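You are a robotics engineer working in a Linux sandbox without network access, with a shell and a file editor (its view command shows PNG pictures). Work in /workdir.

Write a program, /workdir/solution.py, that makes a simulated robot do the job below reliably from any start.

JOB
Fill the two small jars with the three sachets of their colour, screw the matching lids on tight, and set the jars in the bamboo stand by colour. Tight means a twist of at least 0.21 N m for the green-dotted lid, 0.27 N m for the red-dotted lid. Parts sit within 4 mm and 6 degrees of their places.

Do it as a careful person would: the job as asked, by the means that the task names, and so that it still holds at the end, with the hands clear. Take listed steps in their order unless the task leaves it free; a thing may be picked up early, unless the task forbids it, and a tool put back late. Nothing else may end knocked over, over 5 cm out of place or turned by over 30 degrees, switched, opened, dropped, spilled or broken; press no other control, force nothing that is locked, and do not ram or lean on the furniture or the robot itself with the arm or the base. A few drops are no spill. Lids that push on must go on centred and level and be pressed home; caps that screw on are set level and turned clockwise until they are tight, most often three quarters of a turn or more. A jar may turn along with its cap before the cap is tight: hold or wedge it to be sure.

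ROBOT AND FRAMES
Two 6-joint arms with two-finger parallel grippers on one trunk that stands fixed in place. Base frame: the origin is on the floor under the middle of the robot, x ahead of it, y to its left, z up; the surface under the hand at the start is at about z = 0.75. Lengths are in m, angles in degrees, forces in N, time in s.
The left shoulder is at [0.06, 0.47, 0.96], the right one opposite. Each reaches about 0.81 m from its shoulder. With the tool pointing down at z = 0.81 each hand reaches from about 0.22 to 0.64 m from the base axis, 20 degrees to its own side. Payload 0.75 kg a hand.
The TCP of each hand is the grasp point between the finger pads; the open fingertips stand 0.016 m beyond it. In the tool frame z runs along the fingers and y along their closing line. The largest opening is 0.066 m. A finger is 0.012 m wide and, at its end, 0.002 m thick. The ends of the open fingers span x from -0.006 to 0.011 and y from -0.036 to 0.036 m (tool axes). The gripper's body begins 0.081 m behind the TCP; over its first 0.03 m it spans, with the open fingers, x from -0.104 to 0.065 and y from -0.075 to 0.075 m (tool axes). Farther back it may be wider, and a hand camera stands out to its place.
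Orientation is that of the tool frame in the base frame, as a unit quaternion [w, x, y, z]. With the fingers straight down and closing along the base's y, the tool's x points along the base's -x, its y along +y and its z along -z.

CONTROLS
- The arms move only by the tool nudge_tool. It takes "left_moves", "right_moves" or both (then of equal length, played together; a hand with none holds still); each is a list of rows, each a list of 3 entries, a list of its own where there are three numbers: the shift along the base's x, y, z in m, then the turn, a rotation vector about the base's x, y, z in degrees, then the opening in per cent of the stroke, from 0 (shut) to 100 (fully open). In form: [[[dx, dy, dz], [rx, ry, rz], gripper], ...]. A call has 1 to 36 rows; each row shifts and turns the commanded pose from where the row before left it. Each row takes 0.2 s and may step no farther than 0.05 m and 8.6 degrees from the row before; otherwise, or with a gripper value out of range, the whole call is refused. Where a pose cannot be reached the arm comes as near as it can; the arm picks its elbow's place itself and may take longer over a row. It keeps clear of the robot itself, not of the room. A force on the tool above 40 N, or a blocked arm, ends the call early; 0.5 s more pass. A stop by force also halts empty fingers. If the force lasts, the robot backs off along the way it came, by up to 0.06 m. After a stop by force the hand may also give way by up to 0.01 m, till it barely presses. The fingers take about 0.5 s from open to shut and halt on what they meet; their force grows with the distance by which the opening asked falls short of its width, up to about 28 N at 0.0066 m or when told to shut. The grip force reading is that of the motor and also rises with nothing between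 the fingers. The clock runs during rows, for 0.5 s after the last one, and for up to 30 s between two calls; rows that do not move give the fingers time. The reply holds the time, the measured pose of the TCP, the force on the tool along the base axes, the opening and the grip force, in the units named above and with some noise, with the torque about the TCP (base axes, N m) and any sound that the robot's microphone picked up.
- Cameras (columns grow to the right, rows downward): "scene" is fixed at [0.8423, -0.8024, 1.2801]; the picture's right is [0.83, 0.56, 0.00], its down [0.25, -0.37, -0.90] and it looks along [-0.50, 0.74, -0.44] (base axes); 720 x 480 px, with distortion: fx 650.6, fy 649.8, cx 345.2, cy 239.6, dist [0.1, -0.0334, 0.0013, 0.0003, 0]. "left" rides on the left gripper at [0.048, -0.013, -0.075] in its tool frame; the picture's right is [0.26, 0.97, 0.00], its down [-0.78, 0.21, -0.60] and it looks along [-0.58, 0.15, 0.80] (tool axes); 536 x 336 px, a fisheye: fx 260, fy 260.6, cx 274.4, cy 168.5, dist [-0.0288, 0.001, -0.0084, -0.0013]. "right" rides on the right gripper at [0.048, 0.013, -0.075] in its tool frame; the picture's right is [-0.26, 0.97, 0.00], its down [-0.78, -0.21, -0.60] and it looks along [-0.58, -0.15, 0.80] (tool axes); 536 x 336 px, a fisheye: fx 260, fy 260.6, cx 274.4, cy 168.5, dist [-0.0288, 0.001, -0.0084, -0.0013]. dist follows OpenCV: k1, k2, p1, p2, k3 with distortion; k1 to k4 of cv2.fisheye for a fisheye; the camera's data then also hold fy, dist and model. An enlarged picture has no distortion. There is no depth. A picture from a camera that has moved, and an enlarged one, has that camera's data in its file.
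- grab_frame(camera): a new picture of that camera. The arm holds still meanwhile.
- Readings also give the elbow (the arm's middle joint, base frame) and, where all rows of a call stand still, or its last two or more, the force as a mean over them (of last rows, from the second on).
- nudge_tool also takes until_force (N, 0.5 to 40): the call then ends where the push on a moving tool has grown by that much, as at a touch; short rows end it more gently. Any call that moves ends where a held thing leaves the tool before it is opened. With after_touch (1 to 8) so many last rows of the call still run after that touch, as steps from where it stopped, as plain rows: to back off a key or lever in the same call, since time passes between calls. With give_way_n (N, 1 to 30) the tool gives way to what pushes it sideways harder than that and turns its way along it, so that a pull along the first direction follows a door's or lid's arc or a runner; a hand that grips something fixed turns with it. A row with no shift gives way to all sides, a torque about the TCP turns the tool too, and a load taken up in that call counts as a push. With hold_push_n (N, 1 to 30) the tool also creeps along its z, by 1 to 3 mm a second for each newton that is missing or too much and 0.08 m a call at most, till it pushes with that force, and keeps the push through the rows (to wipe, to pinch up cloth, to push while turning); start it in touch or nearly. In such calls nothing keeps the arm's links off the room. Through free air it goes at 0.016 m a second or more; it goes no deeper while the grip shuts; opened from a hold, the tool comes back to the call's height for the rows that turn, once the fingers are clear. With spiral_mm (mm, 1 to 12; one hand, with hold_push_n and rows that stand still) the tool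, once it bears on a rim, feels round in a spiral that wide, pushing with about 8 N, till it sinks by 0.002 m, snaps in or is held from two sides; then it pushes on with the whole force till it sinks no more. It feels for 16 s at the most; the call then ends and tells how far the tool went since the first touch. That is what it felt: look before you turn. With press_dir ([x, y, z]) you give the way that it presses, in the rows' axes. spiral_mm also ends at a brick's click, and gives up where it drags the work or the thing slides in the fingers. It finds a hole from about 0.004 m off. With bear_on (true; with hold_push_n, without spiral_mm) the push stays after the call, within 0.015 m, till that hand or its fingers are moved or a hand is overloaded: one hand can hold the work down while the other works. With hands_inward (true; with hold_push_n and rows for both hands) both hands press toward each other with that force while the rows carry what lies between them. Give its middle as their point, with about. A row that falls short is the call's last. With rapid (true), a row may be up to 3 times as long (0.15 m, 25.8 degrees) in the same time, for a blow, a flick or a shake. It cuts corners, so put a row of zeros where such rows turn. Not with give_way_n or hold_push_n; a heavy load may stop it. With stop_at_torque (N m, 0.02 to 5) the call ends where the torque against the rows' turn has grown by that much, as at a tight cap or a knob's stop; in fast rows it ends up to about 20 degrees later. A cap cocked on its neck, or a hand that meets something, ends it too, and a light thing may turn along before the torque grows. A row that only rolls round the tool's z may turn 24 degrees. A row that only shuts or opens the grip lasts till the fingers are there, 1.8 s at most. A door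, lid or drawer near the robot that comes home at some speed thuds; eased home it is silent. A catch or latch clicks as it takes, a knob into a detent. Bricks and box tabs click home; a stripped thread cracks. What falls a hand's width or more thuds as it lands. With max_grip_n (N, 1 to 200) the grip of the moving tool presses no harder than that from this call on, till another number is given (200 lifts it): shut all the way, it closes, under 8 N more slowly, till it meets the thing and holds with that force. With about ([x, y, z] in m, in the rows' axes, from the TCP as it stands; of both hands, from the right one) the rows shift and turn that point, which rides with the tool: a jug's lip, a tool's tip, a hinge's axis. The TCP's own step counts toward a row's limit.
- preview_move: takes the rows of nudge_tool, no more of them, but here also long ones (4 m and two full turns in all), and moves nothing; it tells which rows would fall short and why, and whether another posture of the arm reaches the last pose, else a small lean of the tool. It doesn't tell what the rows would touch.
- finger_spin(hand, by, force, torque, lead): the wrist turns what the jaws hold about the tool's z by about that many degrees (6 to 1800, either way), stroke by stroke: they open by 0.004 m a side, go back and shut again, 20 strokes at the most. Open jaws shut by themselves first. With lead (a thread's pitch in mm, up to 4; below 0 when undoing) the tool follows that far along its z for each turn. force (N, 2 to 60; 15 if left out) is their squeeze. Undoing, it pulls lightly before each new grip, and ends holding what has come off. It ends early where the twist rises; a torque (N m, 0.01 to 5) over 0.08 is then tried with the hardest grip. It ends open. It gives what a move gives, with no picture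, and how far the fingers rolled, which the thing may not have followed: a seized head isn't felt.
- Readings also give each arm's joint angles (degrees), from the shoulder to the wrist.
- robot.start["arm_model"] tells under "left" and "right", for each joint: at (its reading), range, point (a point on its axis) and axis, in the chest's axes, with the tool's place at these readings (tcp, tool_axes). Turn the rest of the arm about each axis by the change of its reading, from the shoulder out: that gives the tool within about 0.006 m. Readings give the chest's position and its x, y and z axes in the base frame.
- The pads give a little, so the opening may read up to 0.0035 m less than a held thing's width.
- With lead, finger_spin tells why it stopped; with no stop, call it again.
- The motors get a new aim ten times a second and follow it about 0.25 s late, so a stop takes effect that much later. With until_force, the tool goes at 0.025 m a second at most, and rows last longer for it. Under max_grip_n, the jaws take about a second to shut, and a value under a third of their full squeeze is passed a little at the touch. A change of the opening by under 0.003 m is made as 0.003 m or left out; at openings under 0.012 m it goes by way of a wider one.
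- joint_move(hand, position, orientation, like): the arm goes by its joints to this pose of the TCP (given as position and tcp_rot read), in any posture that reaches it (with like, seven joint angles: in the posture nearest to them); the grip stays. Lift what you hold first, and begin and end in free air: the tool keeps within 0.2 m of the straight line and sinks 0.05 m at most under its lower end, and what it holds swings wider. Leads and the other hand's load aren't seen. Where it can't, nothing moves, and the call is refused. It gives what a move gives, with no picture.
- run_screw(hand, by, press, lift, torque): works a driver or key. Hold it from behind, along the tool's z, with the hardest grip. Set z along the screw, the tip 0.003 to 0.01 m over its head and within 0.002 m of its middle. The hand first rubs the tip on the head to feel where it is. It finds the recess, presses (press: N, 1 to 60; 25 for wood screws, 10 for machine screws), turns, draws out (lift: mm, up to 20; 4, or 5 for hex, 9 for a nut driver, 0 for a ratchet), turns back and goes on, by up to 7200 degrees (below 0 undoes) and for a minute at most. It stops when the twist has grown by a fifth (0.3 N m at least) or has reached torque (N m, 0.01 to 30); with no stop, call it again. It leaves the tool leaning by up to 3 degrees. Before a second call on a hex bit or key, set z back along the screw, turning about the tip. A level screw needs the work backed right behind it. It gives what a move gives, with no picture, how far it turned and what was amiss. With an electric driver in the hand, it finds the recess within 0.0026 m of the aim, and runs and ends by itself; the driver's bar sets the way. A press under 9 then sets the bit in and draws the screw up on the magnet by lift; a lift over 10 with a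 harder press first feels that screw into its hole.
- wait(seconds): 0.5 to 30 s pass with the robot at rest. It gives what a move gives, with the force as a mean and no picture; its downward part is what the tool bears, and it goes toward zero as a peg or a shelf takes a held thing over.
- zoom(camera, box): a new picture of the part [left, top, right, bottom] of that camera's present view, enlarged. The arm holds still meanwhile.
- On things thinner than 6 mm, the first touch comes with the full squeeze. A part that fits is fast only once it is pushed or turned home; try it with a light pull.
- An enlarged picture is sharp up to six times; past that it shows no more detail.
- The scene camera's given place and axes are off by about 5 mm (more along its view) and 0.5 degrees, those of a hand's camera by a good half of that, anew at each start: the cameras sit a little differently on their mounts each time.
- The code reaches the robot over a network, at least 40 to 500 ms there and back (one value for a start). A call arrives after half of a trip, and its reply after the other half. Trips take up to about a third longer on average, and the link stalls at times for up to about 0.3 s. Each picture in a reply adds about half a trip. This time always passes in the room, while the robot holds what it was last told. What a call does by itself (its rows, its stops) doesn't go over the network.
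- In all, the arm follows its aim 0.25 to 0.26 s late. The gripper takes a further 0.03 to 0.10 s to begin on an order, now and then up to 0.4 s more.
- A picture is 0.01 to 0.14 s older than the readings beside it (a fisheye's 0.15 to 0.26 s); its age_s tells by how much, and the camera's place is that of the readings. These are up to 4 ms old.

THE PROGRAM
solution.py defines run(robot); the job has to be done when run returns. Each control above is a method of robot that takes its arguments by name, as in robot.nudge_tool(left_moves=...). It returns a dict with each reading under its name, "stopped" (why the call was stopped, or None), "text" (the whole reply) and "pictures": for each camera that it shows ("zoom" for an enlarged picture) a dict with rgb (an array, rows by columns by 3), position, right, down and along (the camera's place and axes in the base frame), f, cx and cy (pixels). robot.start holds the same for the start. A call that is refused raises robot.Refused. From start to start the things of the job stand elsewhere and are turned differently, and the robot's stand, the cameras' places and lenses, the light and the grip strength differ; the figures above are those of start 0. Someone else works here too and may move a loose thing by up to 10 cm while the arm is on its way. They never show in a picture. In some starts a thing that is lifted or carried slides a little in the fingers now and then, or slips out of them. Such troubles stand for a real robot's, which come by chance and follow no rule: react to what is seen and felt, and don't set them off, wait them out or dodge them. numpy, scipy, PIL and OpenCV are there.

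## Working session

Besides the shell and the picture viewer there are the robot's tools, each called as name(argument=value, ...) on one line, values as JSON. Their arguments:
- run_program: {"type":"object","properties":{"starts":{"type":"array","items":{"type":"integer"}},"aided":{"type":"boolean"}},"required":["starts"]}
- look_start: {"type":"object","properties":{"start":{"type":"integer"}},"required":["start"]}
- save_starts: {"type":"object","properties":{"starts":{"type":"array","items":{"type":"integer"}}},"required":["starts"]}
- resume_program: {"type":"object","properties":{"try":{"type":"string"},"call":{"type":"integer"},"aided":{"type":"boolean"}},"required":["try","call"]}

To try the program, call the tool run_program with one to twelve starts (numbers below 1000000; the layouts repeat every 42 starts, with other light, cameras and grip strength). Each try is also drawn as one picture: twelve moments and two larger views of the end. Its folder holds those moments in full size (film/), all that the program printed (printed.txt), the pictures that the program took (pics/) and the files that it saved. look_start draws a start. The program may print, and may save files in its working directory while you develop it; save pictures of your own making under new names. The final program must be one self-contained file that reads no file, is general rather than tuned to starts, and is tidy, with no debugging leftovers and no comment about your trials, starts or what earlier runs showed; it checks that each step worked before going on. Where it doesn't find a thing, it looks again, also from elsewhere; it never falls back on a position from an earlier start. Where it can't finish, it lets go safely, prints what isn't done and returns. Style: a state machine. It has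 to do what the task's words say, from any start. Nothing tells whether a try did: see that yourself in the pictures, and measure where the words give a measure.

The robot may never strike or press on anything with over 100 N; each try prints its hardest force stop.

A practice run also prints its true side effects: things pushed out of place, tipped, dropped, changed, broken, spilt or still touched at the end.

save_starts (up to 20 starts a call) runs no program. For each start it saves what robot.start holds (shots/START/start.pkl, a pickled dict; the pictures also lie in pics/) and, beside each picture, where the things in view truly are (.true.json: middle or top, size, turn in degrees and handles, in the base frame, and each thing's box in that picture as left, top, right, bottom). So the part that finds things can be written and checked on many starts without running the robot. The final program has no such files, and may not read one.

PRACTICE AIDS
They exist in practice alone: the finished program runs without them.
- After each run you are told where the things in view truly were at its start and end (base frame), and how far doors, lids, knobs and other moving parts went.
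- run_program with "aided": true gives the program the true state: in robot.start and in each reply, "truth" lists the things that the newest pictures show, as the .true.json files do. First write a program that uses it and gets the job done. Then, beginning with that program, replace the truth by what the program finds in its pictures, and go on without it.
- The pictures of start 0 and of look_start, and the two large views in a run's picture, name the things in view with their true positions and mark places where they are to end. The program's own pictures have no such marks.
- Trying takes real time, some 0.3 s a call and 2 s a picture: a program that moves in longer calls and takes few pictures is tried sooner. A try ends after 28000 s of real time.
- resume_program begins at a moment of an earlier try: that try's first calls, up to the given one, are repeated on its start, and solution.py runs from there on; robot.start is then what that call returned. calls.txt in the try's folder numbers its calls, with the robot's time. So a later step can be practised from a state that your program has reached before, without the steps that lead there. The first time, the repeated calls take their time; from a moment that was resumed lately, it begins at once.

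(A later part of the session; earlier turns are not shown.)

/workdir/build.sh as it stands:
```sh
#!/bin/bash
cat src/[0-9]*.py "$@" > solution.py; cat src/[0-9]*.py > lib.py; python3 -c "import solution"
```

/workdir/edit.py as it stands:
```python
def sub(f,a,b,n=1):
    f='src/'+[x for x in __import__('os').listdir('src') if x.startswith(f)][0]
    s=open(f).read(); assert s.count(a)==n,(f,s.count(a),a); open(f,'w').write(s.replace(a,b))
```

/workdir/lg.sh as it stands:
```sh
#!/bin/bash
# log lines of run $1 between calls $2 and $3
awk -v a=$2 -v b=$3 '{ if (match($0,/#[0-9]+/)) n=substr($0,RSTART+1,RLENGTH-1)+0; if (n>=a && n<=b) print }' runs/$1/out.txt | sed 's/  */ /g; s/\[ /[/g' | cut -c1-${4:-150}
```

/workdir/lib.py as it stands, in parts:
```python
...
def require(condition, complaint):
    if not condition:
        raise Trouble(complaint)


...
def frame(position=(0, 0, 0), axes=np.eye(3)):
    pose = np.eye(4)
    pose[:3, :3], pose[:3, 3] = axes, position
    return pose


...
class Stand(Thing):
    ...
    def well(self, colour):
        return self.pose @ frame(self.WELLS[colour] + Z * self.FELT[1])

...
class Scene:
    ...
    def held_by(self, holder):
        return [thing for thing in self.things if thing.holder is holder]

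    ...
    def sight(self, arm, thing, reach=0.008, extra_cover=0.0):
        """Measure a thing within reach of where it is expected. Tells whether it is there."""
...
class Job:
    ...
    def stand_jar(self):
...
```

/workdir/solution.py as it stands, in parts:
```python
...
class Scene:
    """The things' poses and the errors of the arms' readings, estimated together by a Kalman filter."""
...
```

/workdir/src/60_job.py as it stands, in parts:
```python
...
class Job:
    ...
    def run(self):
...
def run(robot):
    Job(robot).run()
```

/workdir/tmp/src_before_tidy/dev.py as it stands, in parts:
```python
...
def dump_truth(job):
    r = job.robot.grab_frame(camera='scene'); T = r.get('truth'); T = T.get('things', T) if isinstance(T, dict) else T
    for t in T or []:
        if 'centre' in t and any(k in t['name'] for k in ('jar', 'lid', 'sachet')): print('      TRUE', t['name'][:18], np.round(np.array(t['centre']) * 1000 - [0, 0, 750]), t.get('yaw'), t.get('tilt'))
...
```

View /workdir/runs/038_start59/film.png

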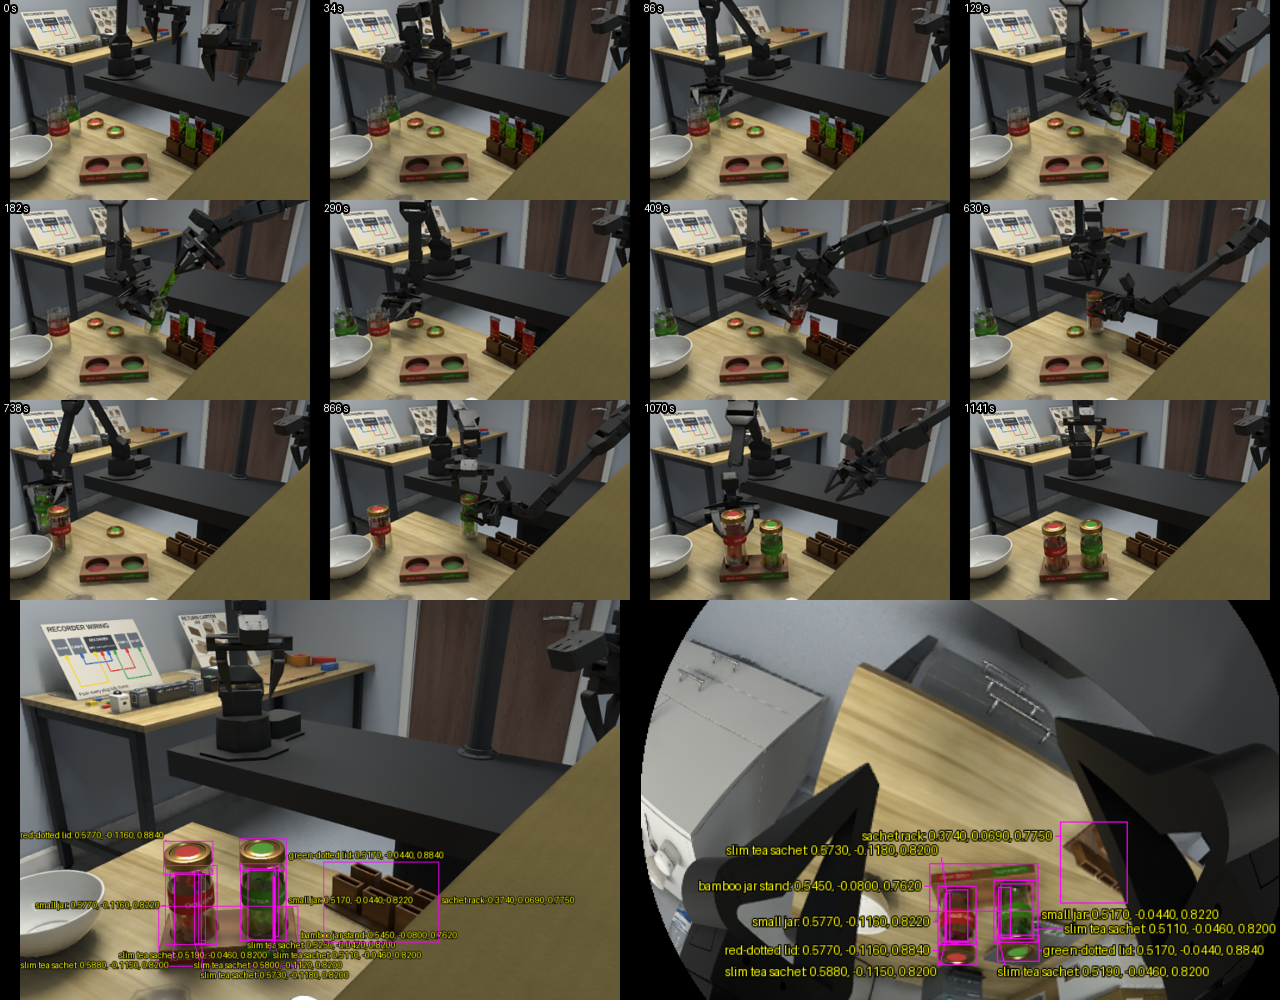

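```bash
cd /workdir && ./lg.sh 038_start59 605 667 150 | head -70; echo; ./lg.sh 038_start56 178 215 150 | head -40
```

```text
 #608 sight r red jar OK cov 0.77 odd -1.0 saw [-0.5 0.1 -1. ] now [556.4 -285.2 -0. ] y20 t0.0 
 #609 settle r 1 calls [0.8 -0.8 0.2] [0.3 -0.1 -0.4] q [19. 39. 132. 4. -75. -3.]
 #612 settle r 3 calls [-0.3 0.4 0.3] [0.1 0.1 0.3] q [19. 41. 123. 3. -67. -3.]
 #614 touch r [-0.4 1.8 -3.1] [-0.2 0.4 0.3] F [4.0, 0.3, -8.5]
 #615 sight r red jar OK cov 0.80 odd -1.0 saw [-0.1 1.1 -0.6] now [555.1 -282.1 21.2] y21 t0.4 
#615 choose_step red jar t 1048 open 65.9 57.0
#615 put_jar red jar t 1048 open 65.9 57.0
 #616 sight r red jar OK cov 0.80 odd -1.0 saw [0. 0.1 -0. ] now [555.1 -282. 21.2] y21 t0.5 
#616 stand_jar red jar t 1048 open 65.9 57.0
 #618 sight r red jar OK cov 0.75 odd -1.0 saw [-0.8 -0. 0.1] now [559. -223.8 49.8] y30 t0.5 
 #620 sight r red jar OK cov 0.80 odd -1.0 saw [-0.5 0. 0.7] now [566. -170. 52.3] y39 t0.2 
 #622 sight r red jar OK cov 0.78 odd -1.0 saw [-0.8 -0.1 0.4] now [577. -117. 48.2] y48 t0.2 
 #623 settle r 1 calls [0.5 -0.6 1. ] [0. -0.1 -0.2] q [26. 44. 100. -24. -50. 13.]
 #627 sight l stand NO cov 0.00 odd -1.0 saw [12. -10. 0.] now [547. -81.2 0.2] y-51 t0.1 
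 #628 sight l stand NO cov 0.00 odd -1.0 saw [17. -7. 0.] now [547. -81.2 0.2] y-51 t0.1 
stand_jar: the stand isn't where it was
#629 recover red jar t 1070 open 65.9 57.0
 #630 sight r red jar OK cov 0.75 odd -1.0 saw [-0.5 -0.3 0.7] now [576.9 -118.1 38.1] y48 t0.2 
#630 find_again red jar t 1070 open 65.9 57.0
 #638 sight l stand OK cov 0.76 odd -1.0 saw [0.9 0.8 -0.2] now [548.4 -80.5 -0. ] y-51 t0.0 
#639 choose_step red jar t 1089 open 65.9 57.0
#639 put_jar red jar t 1089 open 65.9 57.0
 #641 sight r red jar OK cov 0.75 odd -1.0 saw [-0.9 -0. 0.7] now [576.8 -118. 38.1] y48 t0.2 
#641 stand_jar red jar t 1090 open 65.9 57.0
 #643 sight r red jar OK cov 0.77 odd -1.0 saw [-0.5 0.2 0.5] now [575.3 -117.3 39.6] y34 t0.5 
 #647 settle r 4 calls [0.7 -0.7 -0.3] [-0.2 -0.4 -0.1] q [33. 43. 102. 3. -48. -3.]
 #651 settle r 2 calls [0.8 -1.2 -0.2] [0.3 0. -0. ] q [33. 44. 101. 3. -50. -3.]
 #654 dip 5 calls [-0.6 -0.4 -4.5] [-0.1 0.2 -0.3] F [2.4, 1.4, -5.1]
 #655 sight r red jar OK cov 0.75 odd -1.0 saw [-0.6 -0. 0.1] now [576.6 -117.6 17.9] y34 t0.1 
 #656 touch r [0.9 1.4 3.5] [0.2 -0.4 -0.1] F [-3.9, -3.2, 0.9]
 #658 touch r [0.4 1.3 2.8] [0.2 -0.5 0.3] F [2.4, 1.9, -4.7]
 #659 sight r red jar OK cov 0.75 odd -1.0 saw [-0.1 1.1 -0.2] now [578.1 -116. 6.2] y34 t0.1 
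#659 choose_step red jar t 1122 open 65.9 65.9
#659 inspect red jar t 1122 open 65.9 65.9
 #664 sight r green-dotted lid OK cov 1.00 odd -1.0 saw [0.4 -2.7 0.3] now [519.1 -46. 127.6] y43 t0.2 
 #666 sight r red-dotted lid OK cov 1.00 odd -1.0 saw [1.1 1.9 0.2] now [579.9 -117. 127.7] y36 t0.3 
#666 finish red jar t 1137 open 65.9 65.9
cpu 56.566734676 t 1140.6

 #178 sight r red jar OK cov 0.91 odd -1.0 saw [-0.6 -0.1 -0.1] now [498.2 -125.1 0.1] y-0 t0.0 
 #181 settle r 3 calls [-0.1 0.4 1. ] [0.3 -0. 0.2] q [28. 41. 123. -29. -71. 7.]
 #184 settle r 3 calls [-0.1 0.1 -0.8] [-0.1 0.3 0. ] q [31. 45. 113. -26. -64. 9.]
 #186 touch r [-0.5 -0.5 -3.5] [-0.2 0.4 0.1] F [1.1, -1.0, -3.0]
 #187 sight r red jar OK cov 0.88 odd -1.0 saw [0.4 0.5 0.1] now [497.1 -125. 21.7] y52 t0.4 
#187 choose_step red jar t 320 open 19.9 57.1
#187 present_jar red jar t 320 open 19.9 57.1
present_jar: the red jar has slipped out
#189 recover red jar t 323 open 19.9 50.1
 #191 sight l red jar OK cov 0.95 odd -1.0 saw [11.5 -0.4 -9.7] now [462.7 -99.8 6.3] y58 t5.3 
 #193 settle r 1 calls [-0.4 -0.3 -1. ] [-0. -0. -0.1] q [49. 31. 124. 16. -60. -7.]
 #194 touch r [1.4 -0.2 6.3] [0.4 -0.7 -0.4] F [0.4, -0.2, 1.9]
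 #196 touch r [0.2 0.3 2. ] [0. -0.5 -0.2] F [-0.6, 1.0, -2.5]
#196 find_again red jar t 340 open 19.9 66.0
 #202 sight r stand OK cov 1.00 odd -1.0 saw [-2.6 -1.9 0.2] now [530.3 -8.4 0.3] y-172 t0.0 
 #203 sight r green-dotted lid OK cov 1.00 odd -1.0 saw [0.2 0.3 -0.2] now [369.4 -142.9 -0.2] y0 t0.0 
 #204 sight r red-dotted lid OK cov 1.00 odd -1.0 saw [0.1 0.4 -0.3] now [344.5 -226.3 -0.2] y-0 t0.0 
 #205 sight r green jar OK cov 0.78 odd -1.0 saw [-0.8 -0.2 -0.2] now [540.9 -314.3 0. ] y18 t0.0 
 #206 sight r red jar OK cov 0.89 odd -1.0 saw [-3.6 -1.4 1.5] now [462.4 -120.2 0. ] y33 t0.0 
 #207 sight r rack OK cov 1.00 odd -1.0 saw [0.6 1.9 -0.2] now [347.5 228.2 -0.1] y-91 t0.0 
#208 choose_step red jar t 360 open 19.9 66.0
#208 take_jar red jar t 360 open 19.9 66.0
 #213 sight r red jar OK cov 0.92 odd -1.0 saw [0.3 0.3 0.4] now [462.5 -120.1 0. ] y33 t0.0 
 #214 settle r 1 calls [0.8 -0.4 0. ] [-0. -0.1 -0.1] q [42. 38. 131. -2. -74. 0.]
 #215 settle r 1 calls [-0.4 0.2 0.8] [0.1 0. -0.1] q [42. 41. 122. -2. -67. 0.]
```

```bash
cd /workdir && cat pk.py; ls runs/038_start59/pics | tail -30; python3 pk.py 1 038_start59:627,628
```

```text
import sys
from devdata import *
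ims=[];lab=[]
for a in sys.argv[2:]:
    run,ids=a.split(':'); r,pics,log=load('runs/'+run)
    for i in map(int,ids.split(',')): ims.append(cv2.imread(pics[i][1]['path'])); lab.append(run[4:]+' %d'%i)
n=len(ims); tile(ims,min(n,4),scale=float(sys.argv[1]),labels=lab)
679_zoom.json
679_zoom.png
685_zoom.json
685_zoom.png
686_zoom.json
686_zoom.png
687_scene.json
687_scene.png
688_zoom.json
688_zoom.png
691_left.json
691_left.png
693_left.json
693_left.png
695_left.json
695_left.png
696_zoom.json
696_zoom.png
699_zoom.json
699_zoom.png
701_zoom.json
701_zoom.png
713_zoom.json
713_zoom.png
717_zoom.json
717_zoom.png
723_zoom.json
723_zoom.png
725_zoom.json
725_zoom.png
```

View /workdir/tmp/m.png

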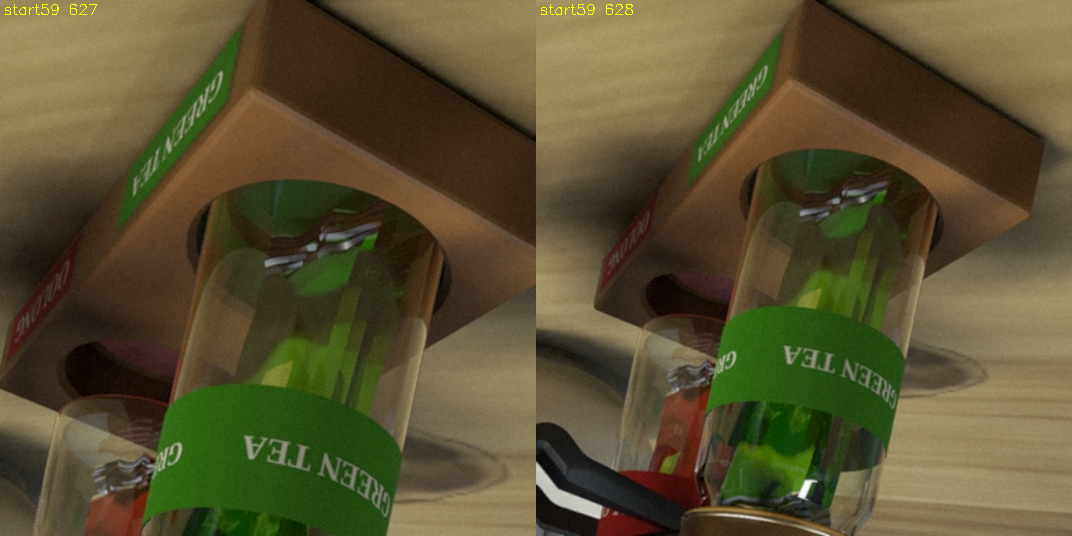

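```bash
cd /workdir && PYTHONPATH=. python3 - <<'EOF'
from edit import sub
sub('60', '''        require(not scene.stand.is_missed, "the stand isn't where it was")
        place = frame(scene.stand.well(jar.colour)[:3, 3], place[:3, :3])
''', '''        if scene.stand.is_missed:
            scene.stand.is_missed = not any(scene.sight(self.left, other) for other in scene.held_by(scene.stand))
        require(not scene.stand.is_missed, "the stand isn't where it was")
        place = frame(scene.stand.well(jar.colour)[:3, 3], place[:3, :3])
''')
sub('60', '''    def stand_jar(self):
''', '''    def stand_jar(self):
        """Set the held jar in its well. If the other jar hides the wells, that jar shows where the stand is."""
''')
EOF
cat tmp/allfake_n.txt | awk '{print $2}' | sort | uniq -c; grep -v "{}$" tmp/allfake_n.txt | cut -c1-170; ./build.sh src/dev.py; grep -n "stand_jar" runs/038_start59/out.txt; sed -n 1,5p runs/038_start59/calls.txt; grep -n -E "^ *61[5-7]\b" runs/038_start59/calls.txt | cut -c1-150
```

```text
     40 done
26 done steR mvR mvG steG SG SR cpu 19 slowest 3.8 sim 761 carry 3.3 hi 0.00 {'bowl': (11, 'take_jar', 'right')}
27 done steR mvR mvG steG SG SR cpu 21 slowest 3.7 sim 742 carry 3.1 hi 0.00 {'box': (8, 'pick_sachet', 'left')}
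39 done steR mvG steG SG SR cpu 20 slowest 3.4 sim 687 carry 2.9 hi 0.00 {'bowl': (10, 'stand_jar', 'right')}
297:#569 stand_jar green jar t 962 open 65.9 56.2
321:#616 stand_jar red jar t 1048 open 65.9 57.0
328:stand_jar: the stand isn't where it was
336:#641 stand_jar red jar t 1090 open 65.9 57.0
1 3.3 s nudge_tool
2 4.6 s nudge_tool
3 7.7 s nudge_tool
4 7.8 s grab_frame
5 8.1 s zoom
615:615 1048.1 s zoom
616:616 1048.6 s zoom
617:617 1051.3 s nudge_tool
```

run_program(starts=[59], aided=true)

```text
start 59: the program ran to its end; ended at 1092 s after 640 calls; force stops 0; side effects: none; picture: runs/039_start59/film.png
truly, at the start (base frame, m): bamboo jar stand middle [0.545, -0.081, 0.762], turned -51.0 degrees; small jar middle [0.476, -0.335, 0.817], turned 102.0 degrees; slim tea sachet middle [0.359, 0.128, 0.816], turned -98.0 degrees; slim tea sachet middle [0.343, 0.017, 0.816], turned -98.0 degrees; slim tea sachet middle [0.395, 0.066, 0.816], turned -98.0 degrees; small jar middle [0.557, -0.287, 0.817], turned -87.0 degrees; slim tea sachet middle [0.351, 0.073, 0.816], turned -98.0 degrees; slim tea sachet middle [0.403, 0.122, 0.816], turned -98.0 degrees; slim tea sachet middle [0.387, 0.011, 0.816], turned -98.0 degrees; green-dotted lid middle [0.395, -0.215, 0.758], turned -88.0 degrees; red-dotted lid middle [0.388, -0.318, 0.758], turned -95.0 degrees; sachet rack middle [0.373, 0.069, 0.775], turned -98.0 degrees; kitchen scale tare button middle [0.607, 0.091, 0.769], slid to -0.0 (shut 0.0, open 0.002); kitchen scale middle [0.69, 0.15, 0.759], turned -87.0 degrees
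truly, at the end (base frame, m): bamboo jar stand middle [0.545, -0.081, 0.762], turned -50.0 degrees; small jar middle [0.516, -0.044, 0.822], turned 91.0 degrees; slim tea sachet middle [0.528, -0.042, 0.82], turned -79.0 degrees; slim tea sachet middle [0.513, -0.041, 0.82], turned -79.0 degrees; slim tea sachet middle [0.521, -0.043, 0.82], turned -79.0 degrees; small jar middle [0.575, -0.117, 0.822], turned -59.0 degrees; slim tea sachet middle [0.576, -0.113, 0.82], turned -68.0 degrees; slim tea sachet middle [0.584, -0.113, 0.82], turned -70.0 degrees; slim tea sachet middle [0.571, -0.12, 0.82], turned -68.0 degrees; green-dotted lid middle [0.516, -0.044, 0.884], turned 8.0 degrees; red-dotted lid middle [0.575, -0.117, 0.884], turned 57.0 degrees; sachet rack middle [0.374, 0.069, 0.775], turned -98.0 degrees
truly, parts that move: kitchen scale tare button slides from 0 (shut) to 2 (open) mm: -0 at the start, -0 to -0 on the way, -0 at the end; top desk pedestal drawer slides from 0 (shut) to 455 (open) mm: 0 at the start, 0 to 0 on the way, 0 at the end; printer print button slides from 0 (shut) to 2 (open) mm: -0 at the start, -0 to -0 on the way, -0 at the end
troubles 0 left 0 0 0
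```

```bash
cd /workdir && awk '/stand_jar red/{f=1} f' runs/039_start59/out.txt | cut -c1-150 | sed 's/  */ /g' | head -24
```

```text
#611 stand_jar red jar t 1034 open 65.9 57.0
 #613 sight r red jar OK cov 0.77 odd -1.0 saw [-0.4 0.3 0.5] now [ 568.6 -229.5 47.4] y29 t0.8 ERR [ 2.5 -1.2 0.4] tilt 1/0.8
 #615 sight r red jar OK cov 0.77 odd -1.0 saw [-0.6 0.3 0.8] now [ 573. -172.9 51.4] y39 t0.1 ERR [ 2. -0.8 0.4] tilt 0/0.1
 #617 sight r red jar OK cov 0.78 odd -1.0 saw [-0.7 -0.3 0.8] now [ 575.1 -117.5 48.5] y48 t0.2 ERR [ 2. -1.3 1.5] tilt 1/0.2
 #618 settle r 1 calls [0.8 0.9 0.9] [-0.3 -0.1 0.2] q [ 27. 44. 100. -24. -49. 13.]
 #622 sight l stand NO cov 0.00 odd -1.0 saw [10. -3. 0.] now [547.1 -81.4 0.2] y-51 t0.1 ERR [ 2.2 -0.4 0.2] tilt 0/0.1
 #623 sight l stand NO cov 0.00 odd -1.0 saw [15. -9. 0.] now [547.1 -81.4 0.2] y-51 t0.1 ERR [ 2.2 -0.4 0.2] tilt 0/0.1
 #624 sight l green jar OK cov 0.74 odd -1.0 saw [5.1 0.4 4.2] now [517.1 -44.7 6.3] y41 t0.1 ERR [ 1.2 -0.7 1.3] tilt 0/0.1
 #625 settle r 1 calls [-0.7 0. -0.7] [0.1 0.2 0.1] q [ 27. 45. 99. -23. -51. 12.]
 #627 dip 3 calls [-1.5 0.6 -7.6] [-0.4 0.2 0.2] F [-0.8, -0.4, -3.1]
 #628 sight r red jar OK cov 0.75 odd -1.0 saw [-0.8 -0.1 0.6] now [ 574.6 -117.7 15.3] y48 t0.5 ERR [ 1.7 -0.2 1.3] tilt 1/0.5
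 #629 touch r [0.4 0.8 3.1] [ 0.2 -0.3 0.4] F [1.3, 0.0, -0.7]
 #631 touch r [1.8 0.7 3.6] [ 0.5 -0.6 -0.1] F [7.1, 2.9, -2.6]
 #632 sight r red jar OK cov 0.83 odd -1.0 saw [-0.9 -0.1 -0.5] now [ 576.7 -117.7 6.3] y48 t0.0 ERR [ 1.8 -0.8 1.3] tilt 0/0.0
#632 choose_step red jar t 1068 open 65.9 65.9
#632 inspect red jar t 1068 open 65.9 65.9
 #637 sight r green-dotted lid OK cov 1.00 odd -1.0 saw [ 1.3 -0.5 0. ] now [518.4 -45.2 127.8] y41 t0.4 ERR [ 2.4 -1.3 1.8] tilt 0/0.4
 #639 sight r red-dotted lid OK cov 1.00 odd -1.0 saw [-0.3 0.4 1. ] now [ 577.2 -118.3 128. ] y48 t0.2 ERR [ 2.2 -1.3 2. ] tilt 0/0.2
#639 finish red jar t 1088 open 65.9 65.9
cpu 57.7556301 t 1091.9
```

```bash
cd /workdir && PYTHONPATH=. python3 - <<'EOF'
from edit import sub
sub('60', '''    def run(self):
        state = self.survey
''', '''    def run(self):
        """Whatever ends a state early, be it a failed check, a refused call or a fit that breaks down, is a trouble."""
        state = self.survey
''')
sub('60', '''except (Trouble, self.robot.Refused) as trouble:''', '''except Exception as trouble:''', 2)
sub('60', '''        self.robot, self.scene = robot, Scene(robot)
''', '''        self.scene = Scene(robot)
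''')
EOF
sed -i 's/job.robot.grab_frame/job.right.robot.grab_frame/' src/dev.py; grep -n "job.robot\|self.robot" src/60_job.py src/dev.py src/hooks.py hooks_body.py | head; ./build.sh && awk 'length>120' solution.py | wc -l; grep -n -i -E "open\(|pickle|truth|import |print\(" solution.py; tail -5 solution.py; wc solution.py
```

```text
src/hooks.py:11:            p = np.array(self.robot.start['pictures']['scene']['position'])
hooks_body.py:10:            p = np.array(self.robot.start['pictures']['scene']['position'])
0
7:import functools
8:import heapq
9:import itertools
11:import cv2
12:import numpy as np
13:from scipy.spatial import ConvexHull
1567:                print(f"{state.__name__}: {trouble}")
2015:                print(f"finish: {trouble}")
2018:                print(f"Not done: the {jar.name} isn't {what}.")
                print(f"Not done: the {jar.name} isn't {what}.")


def run(robot):
    Job(robot).run()
 2022 11462 99007 solution.py
```

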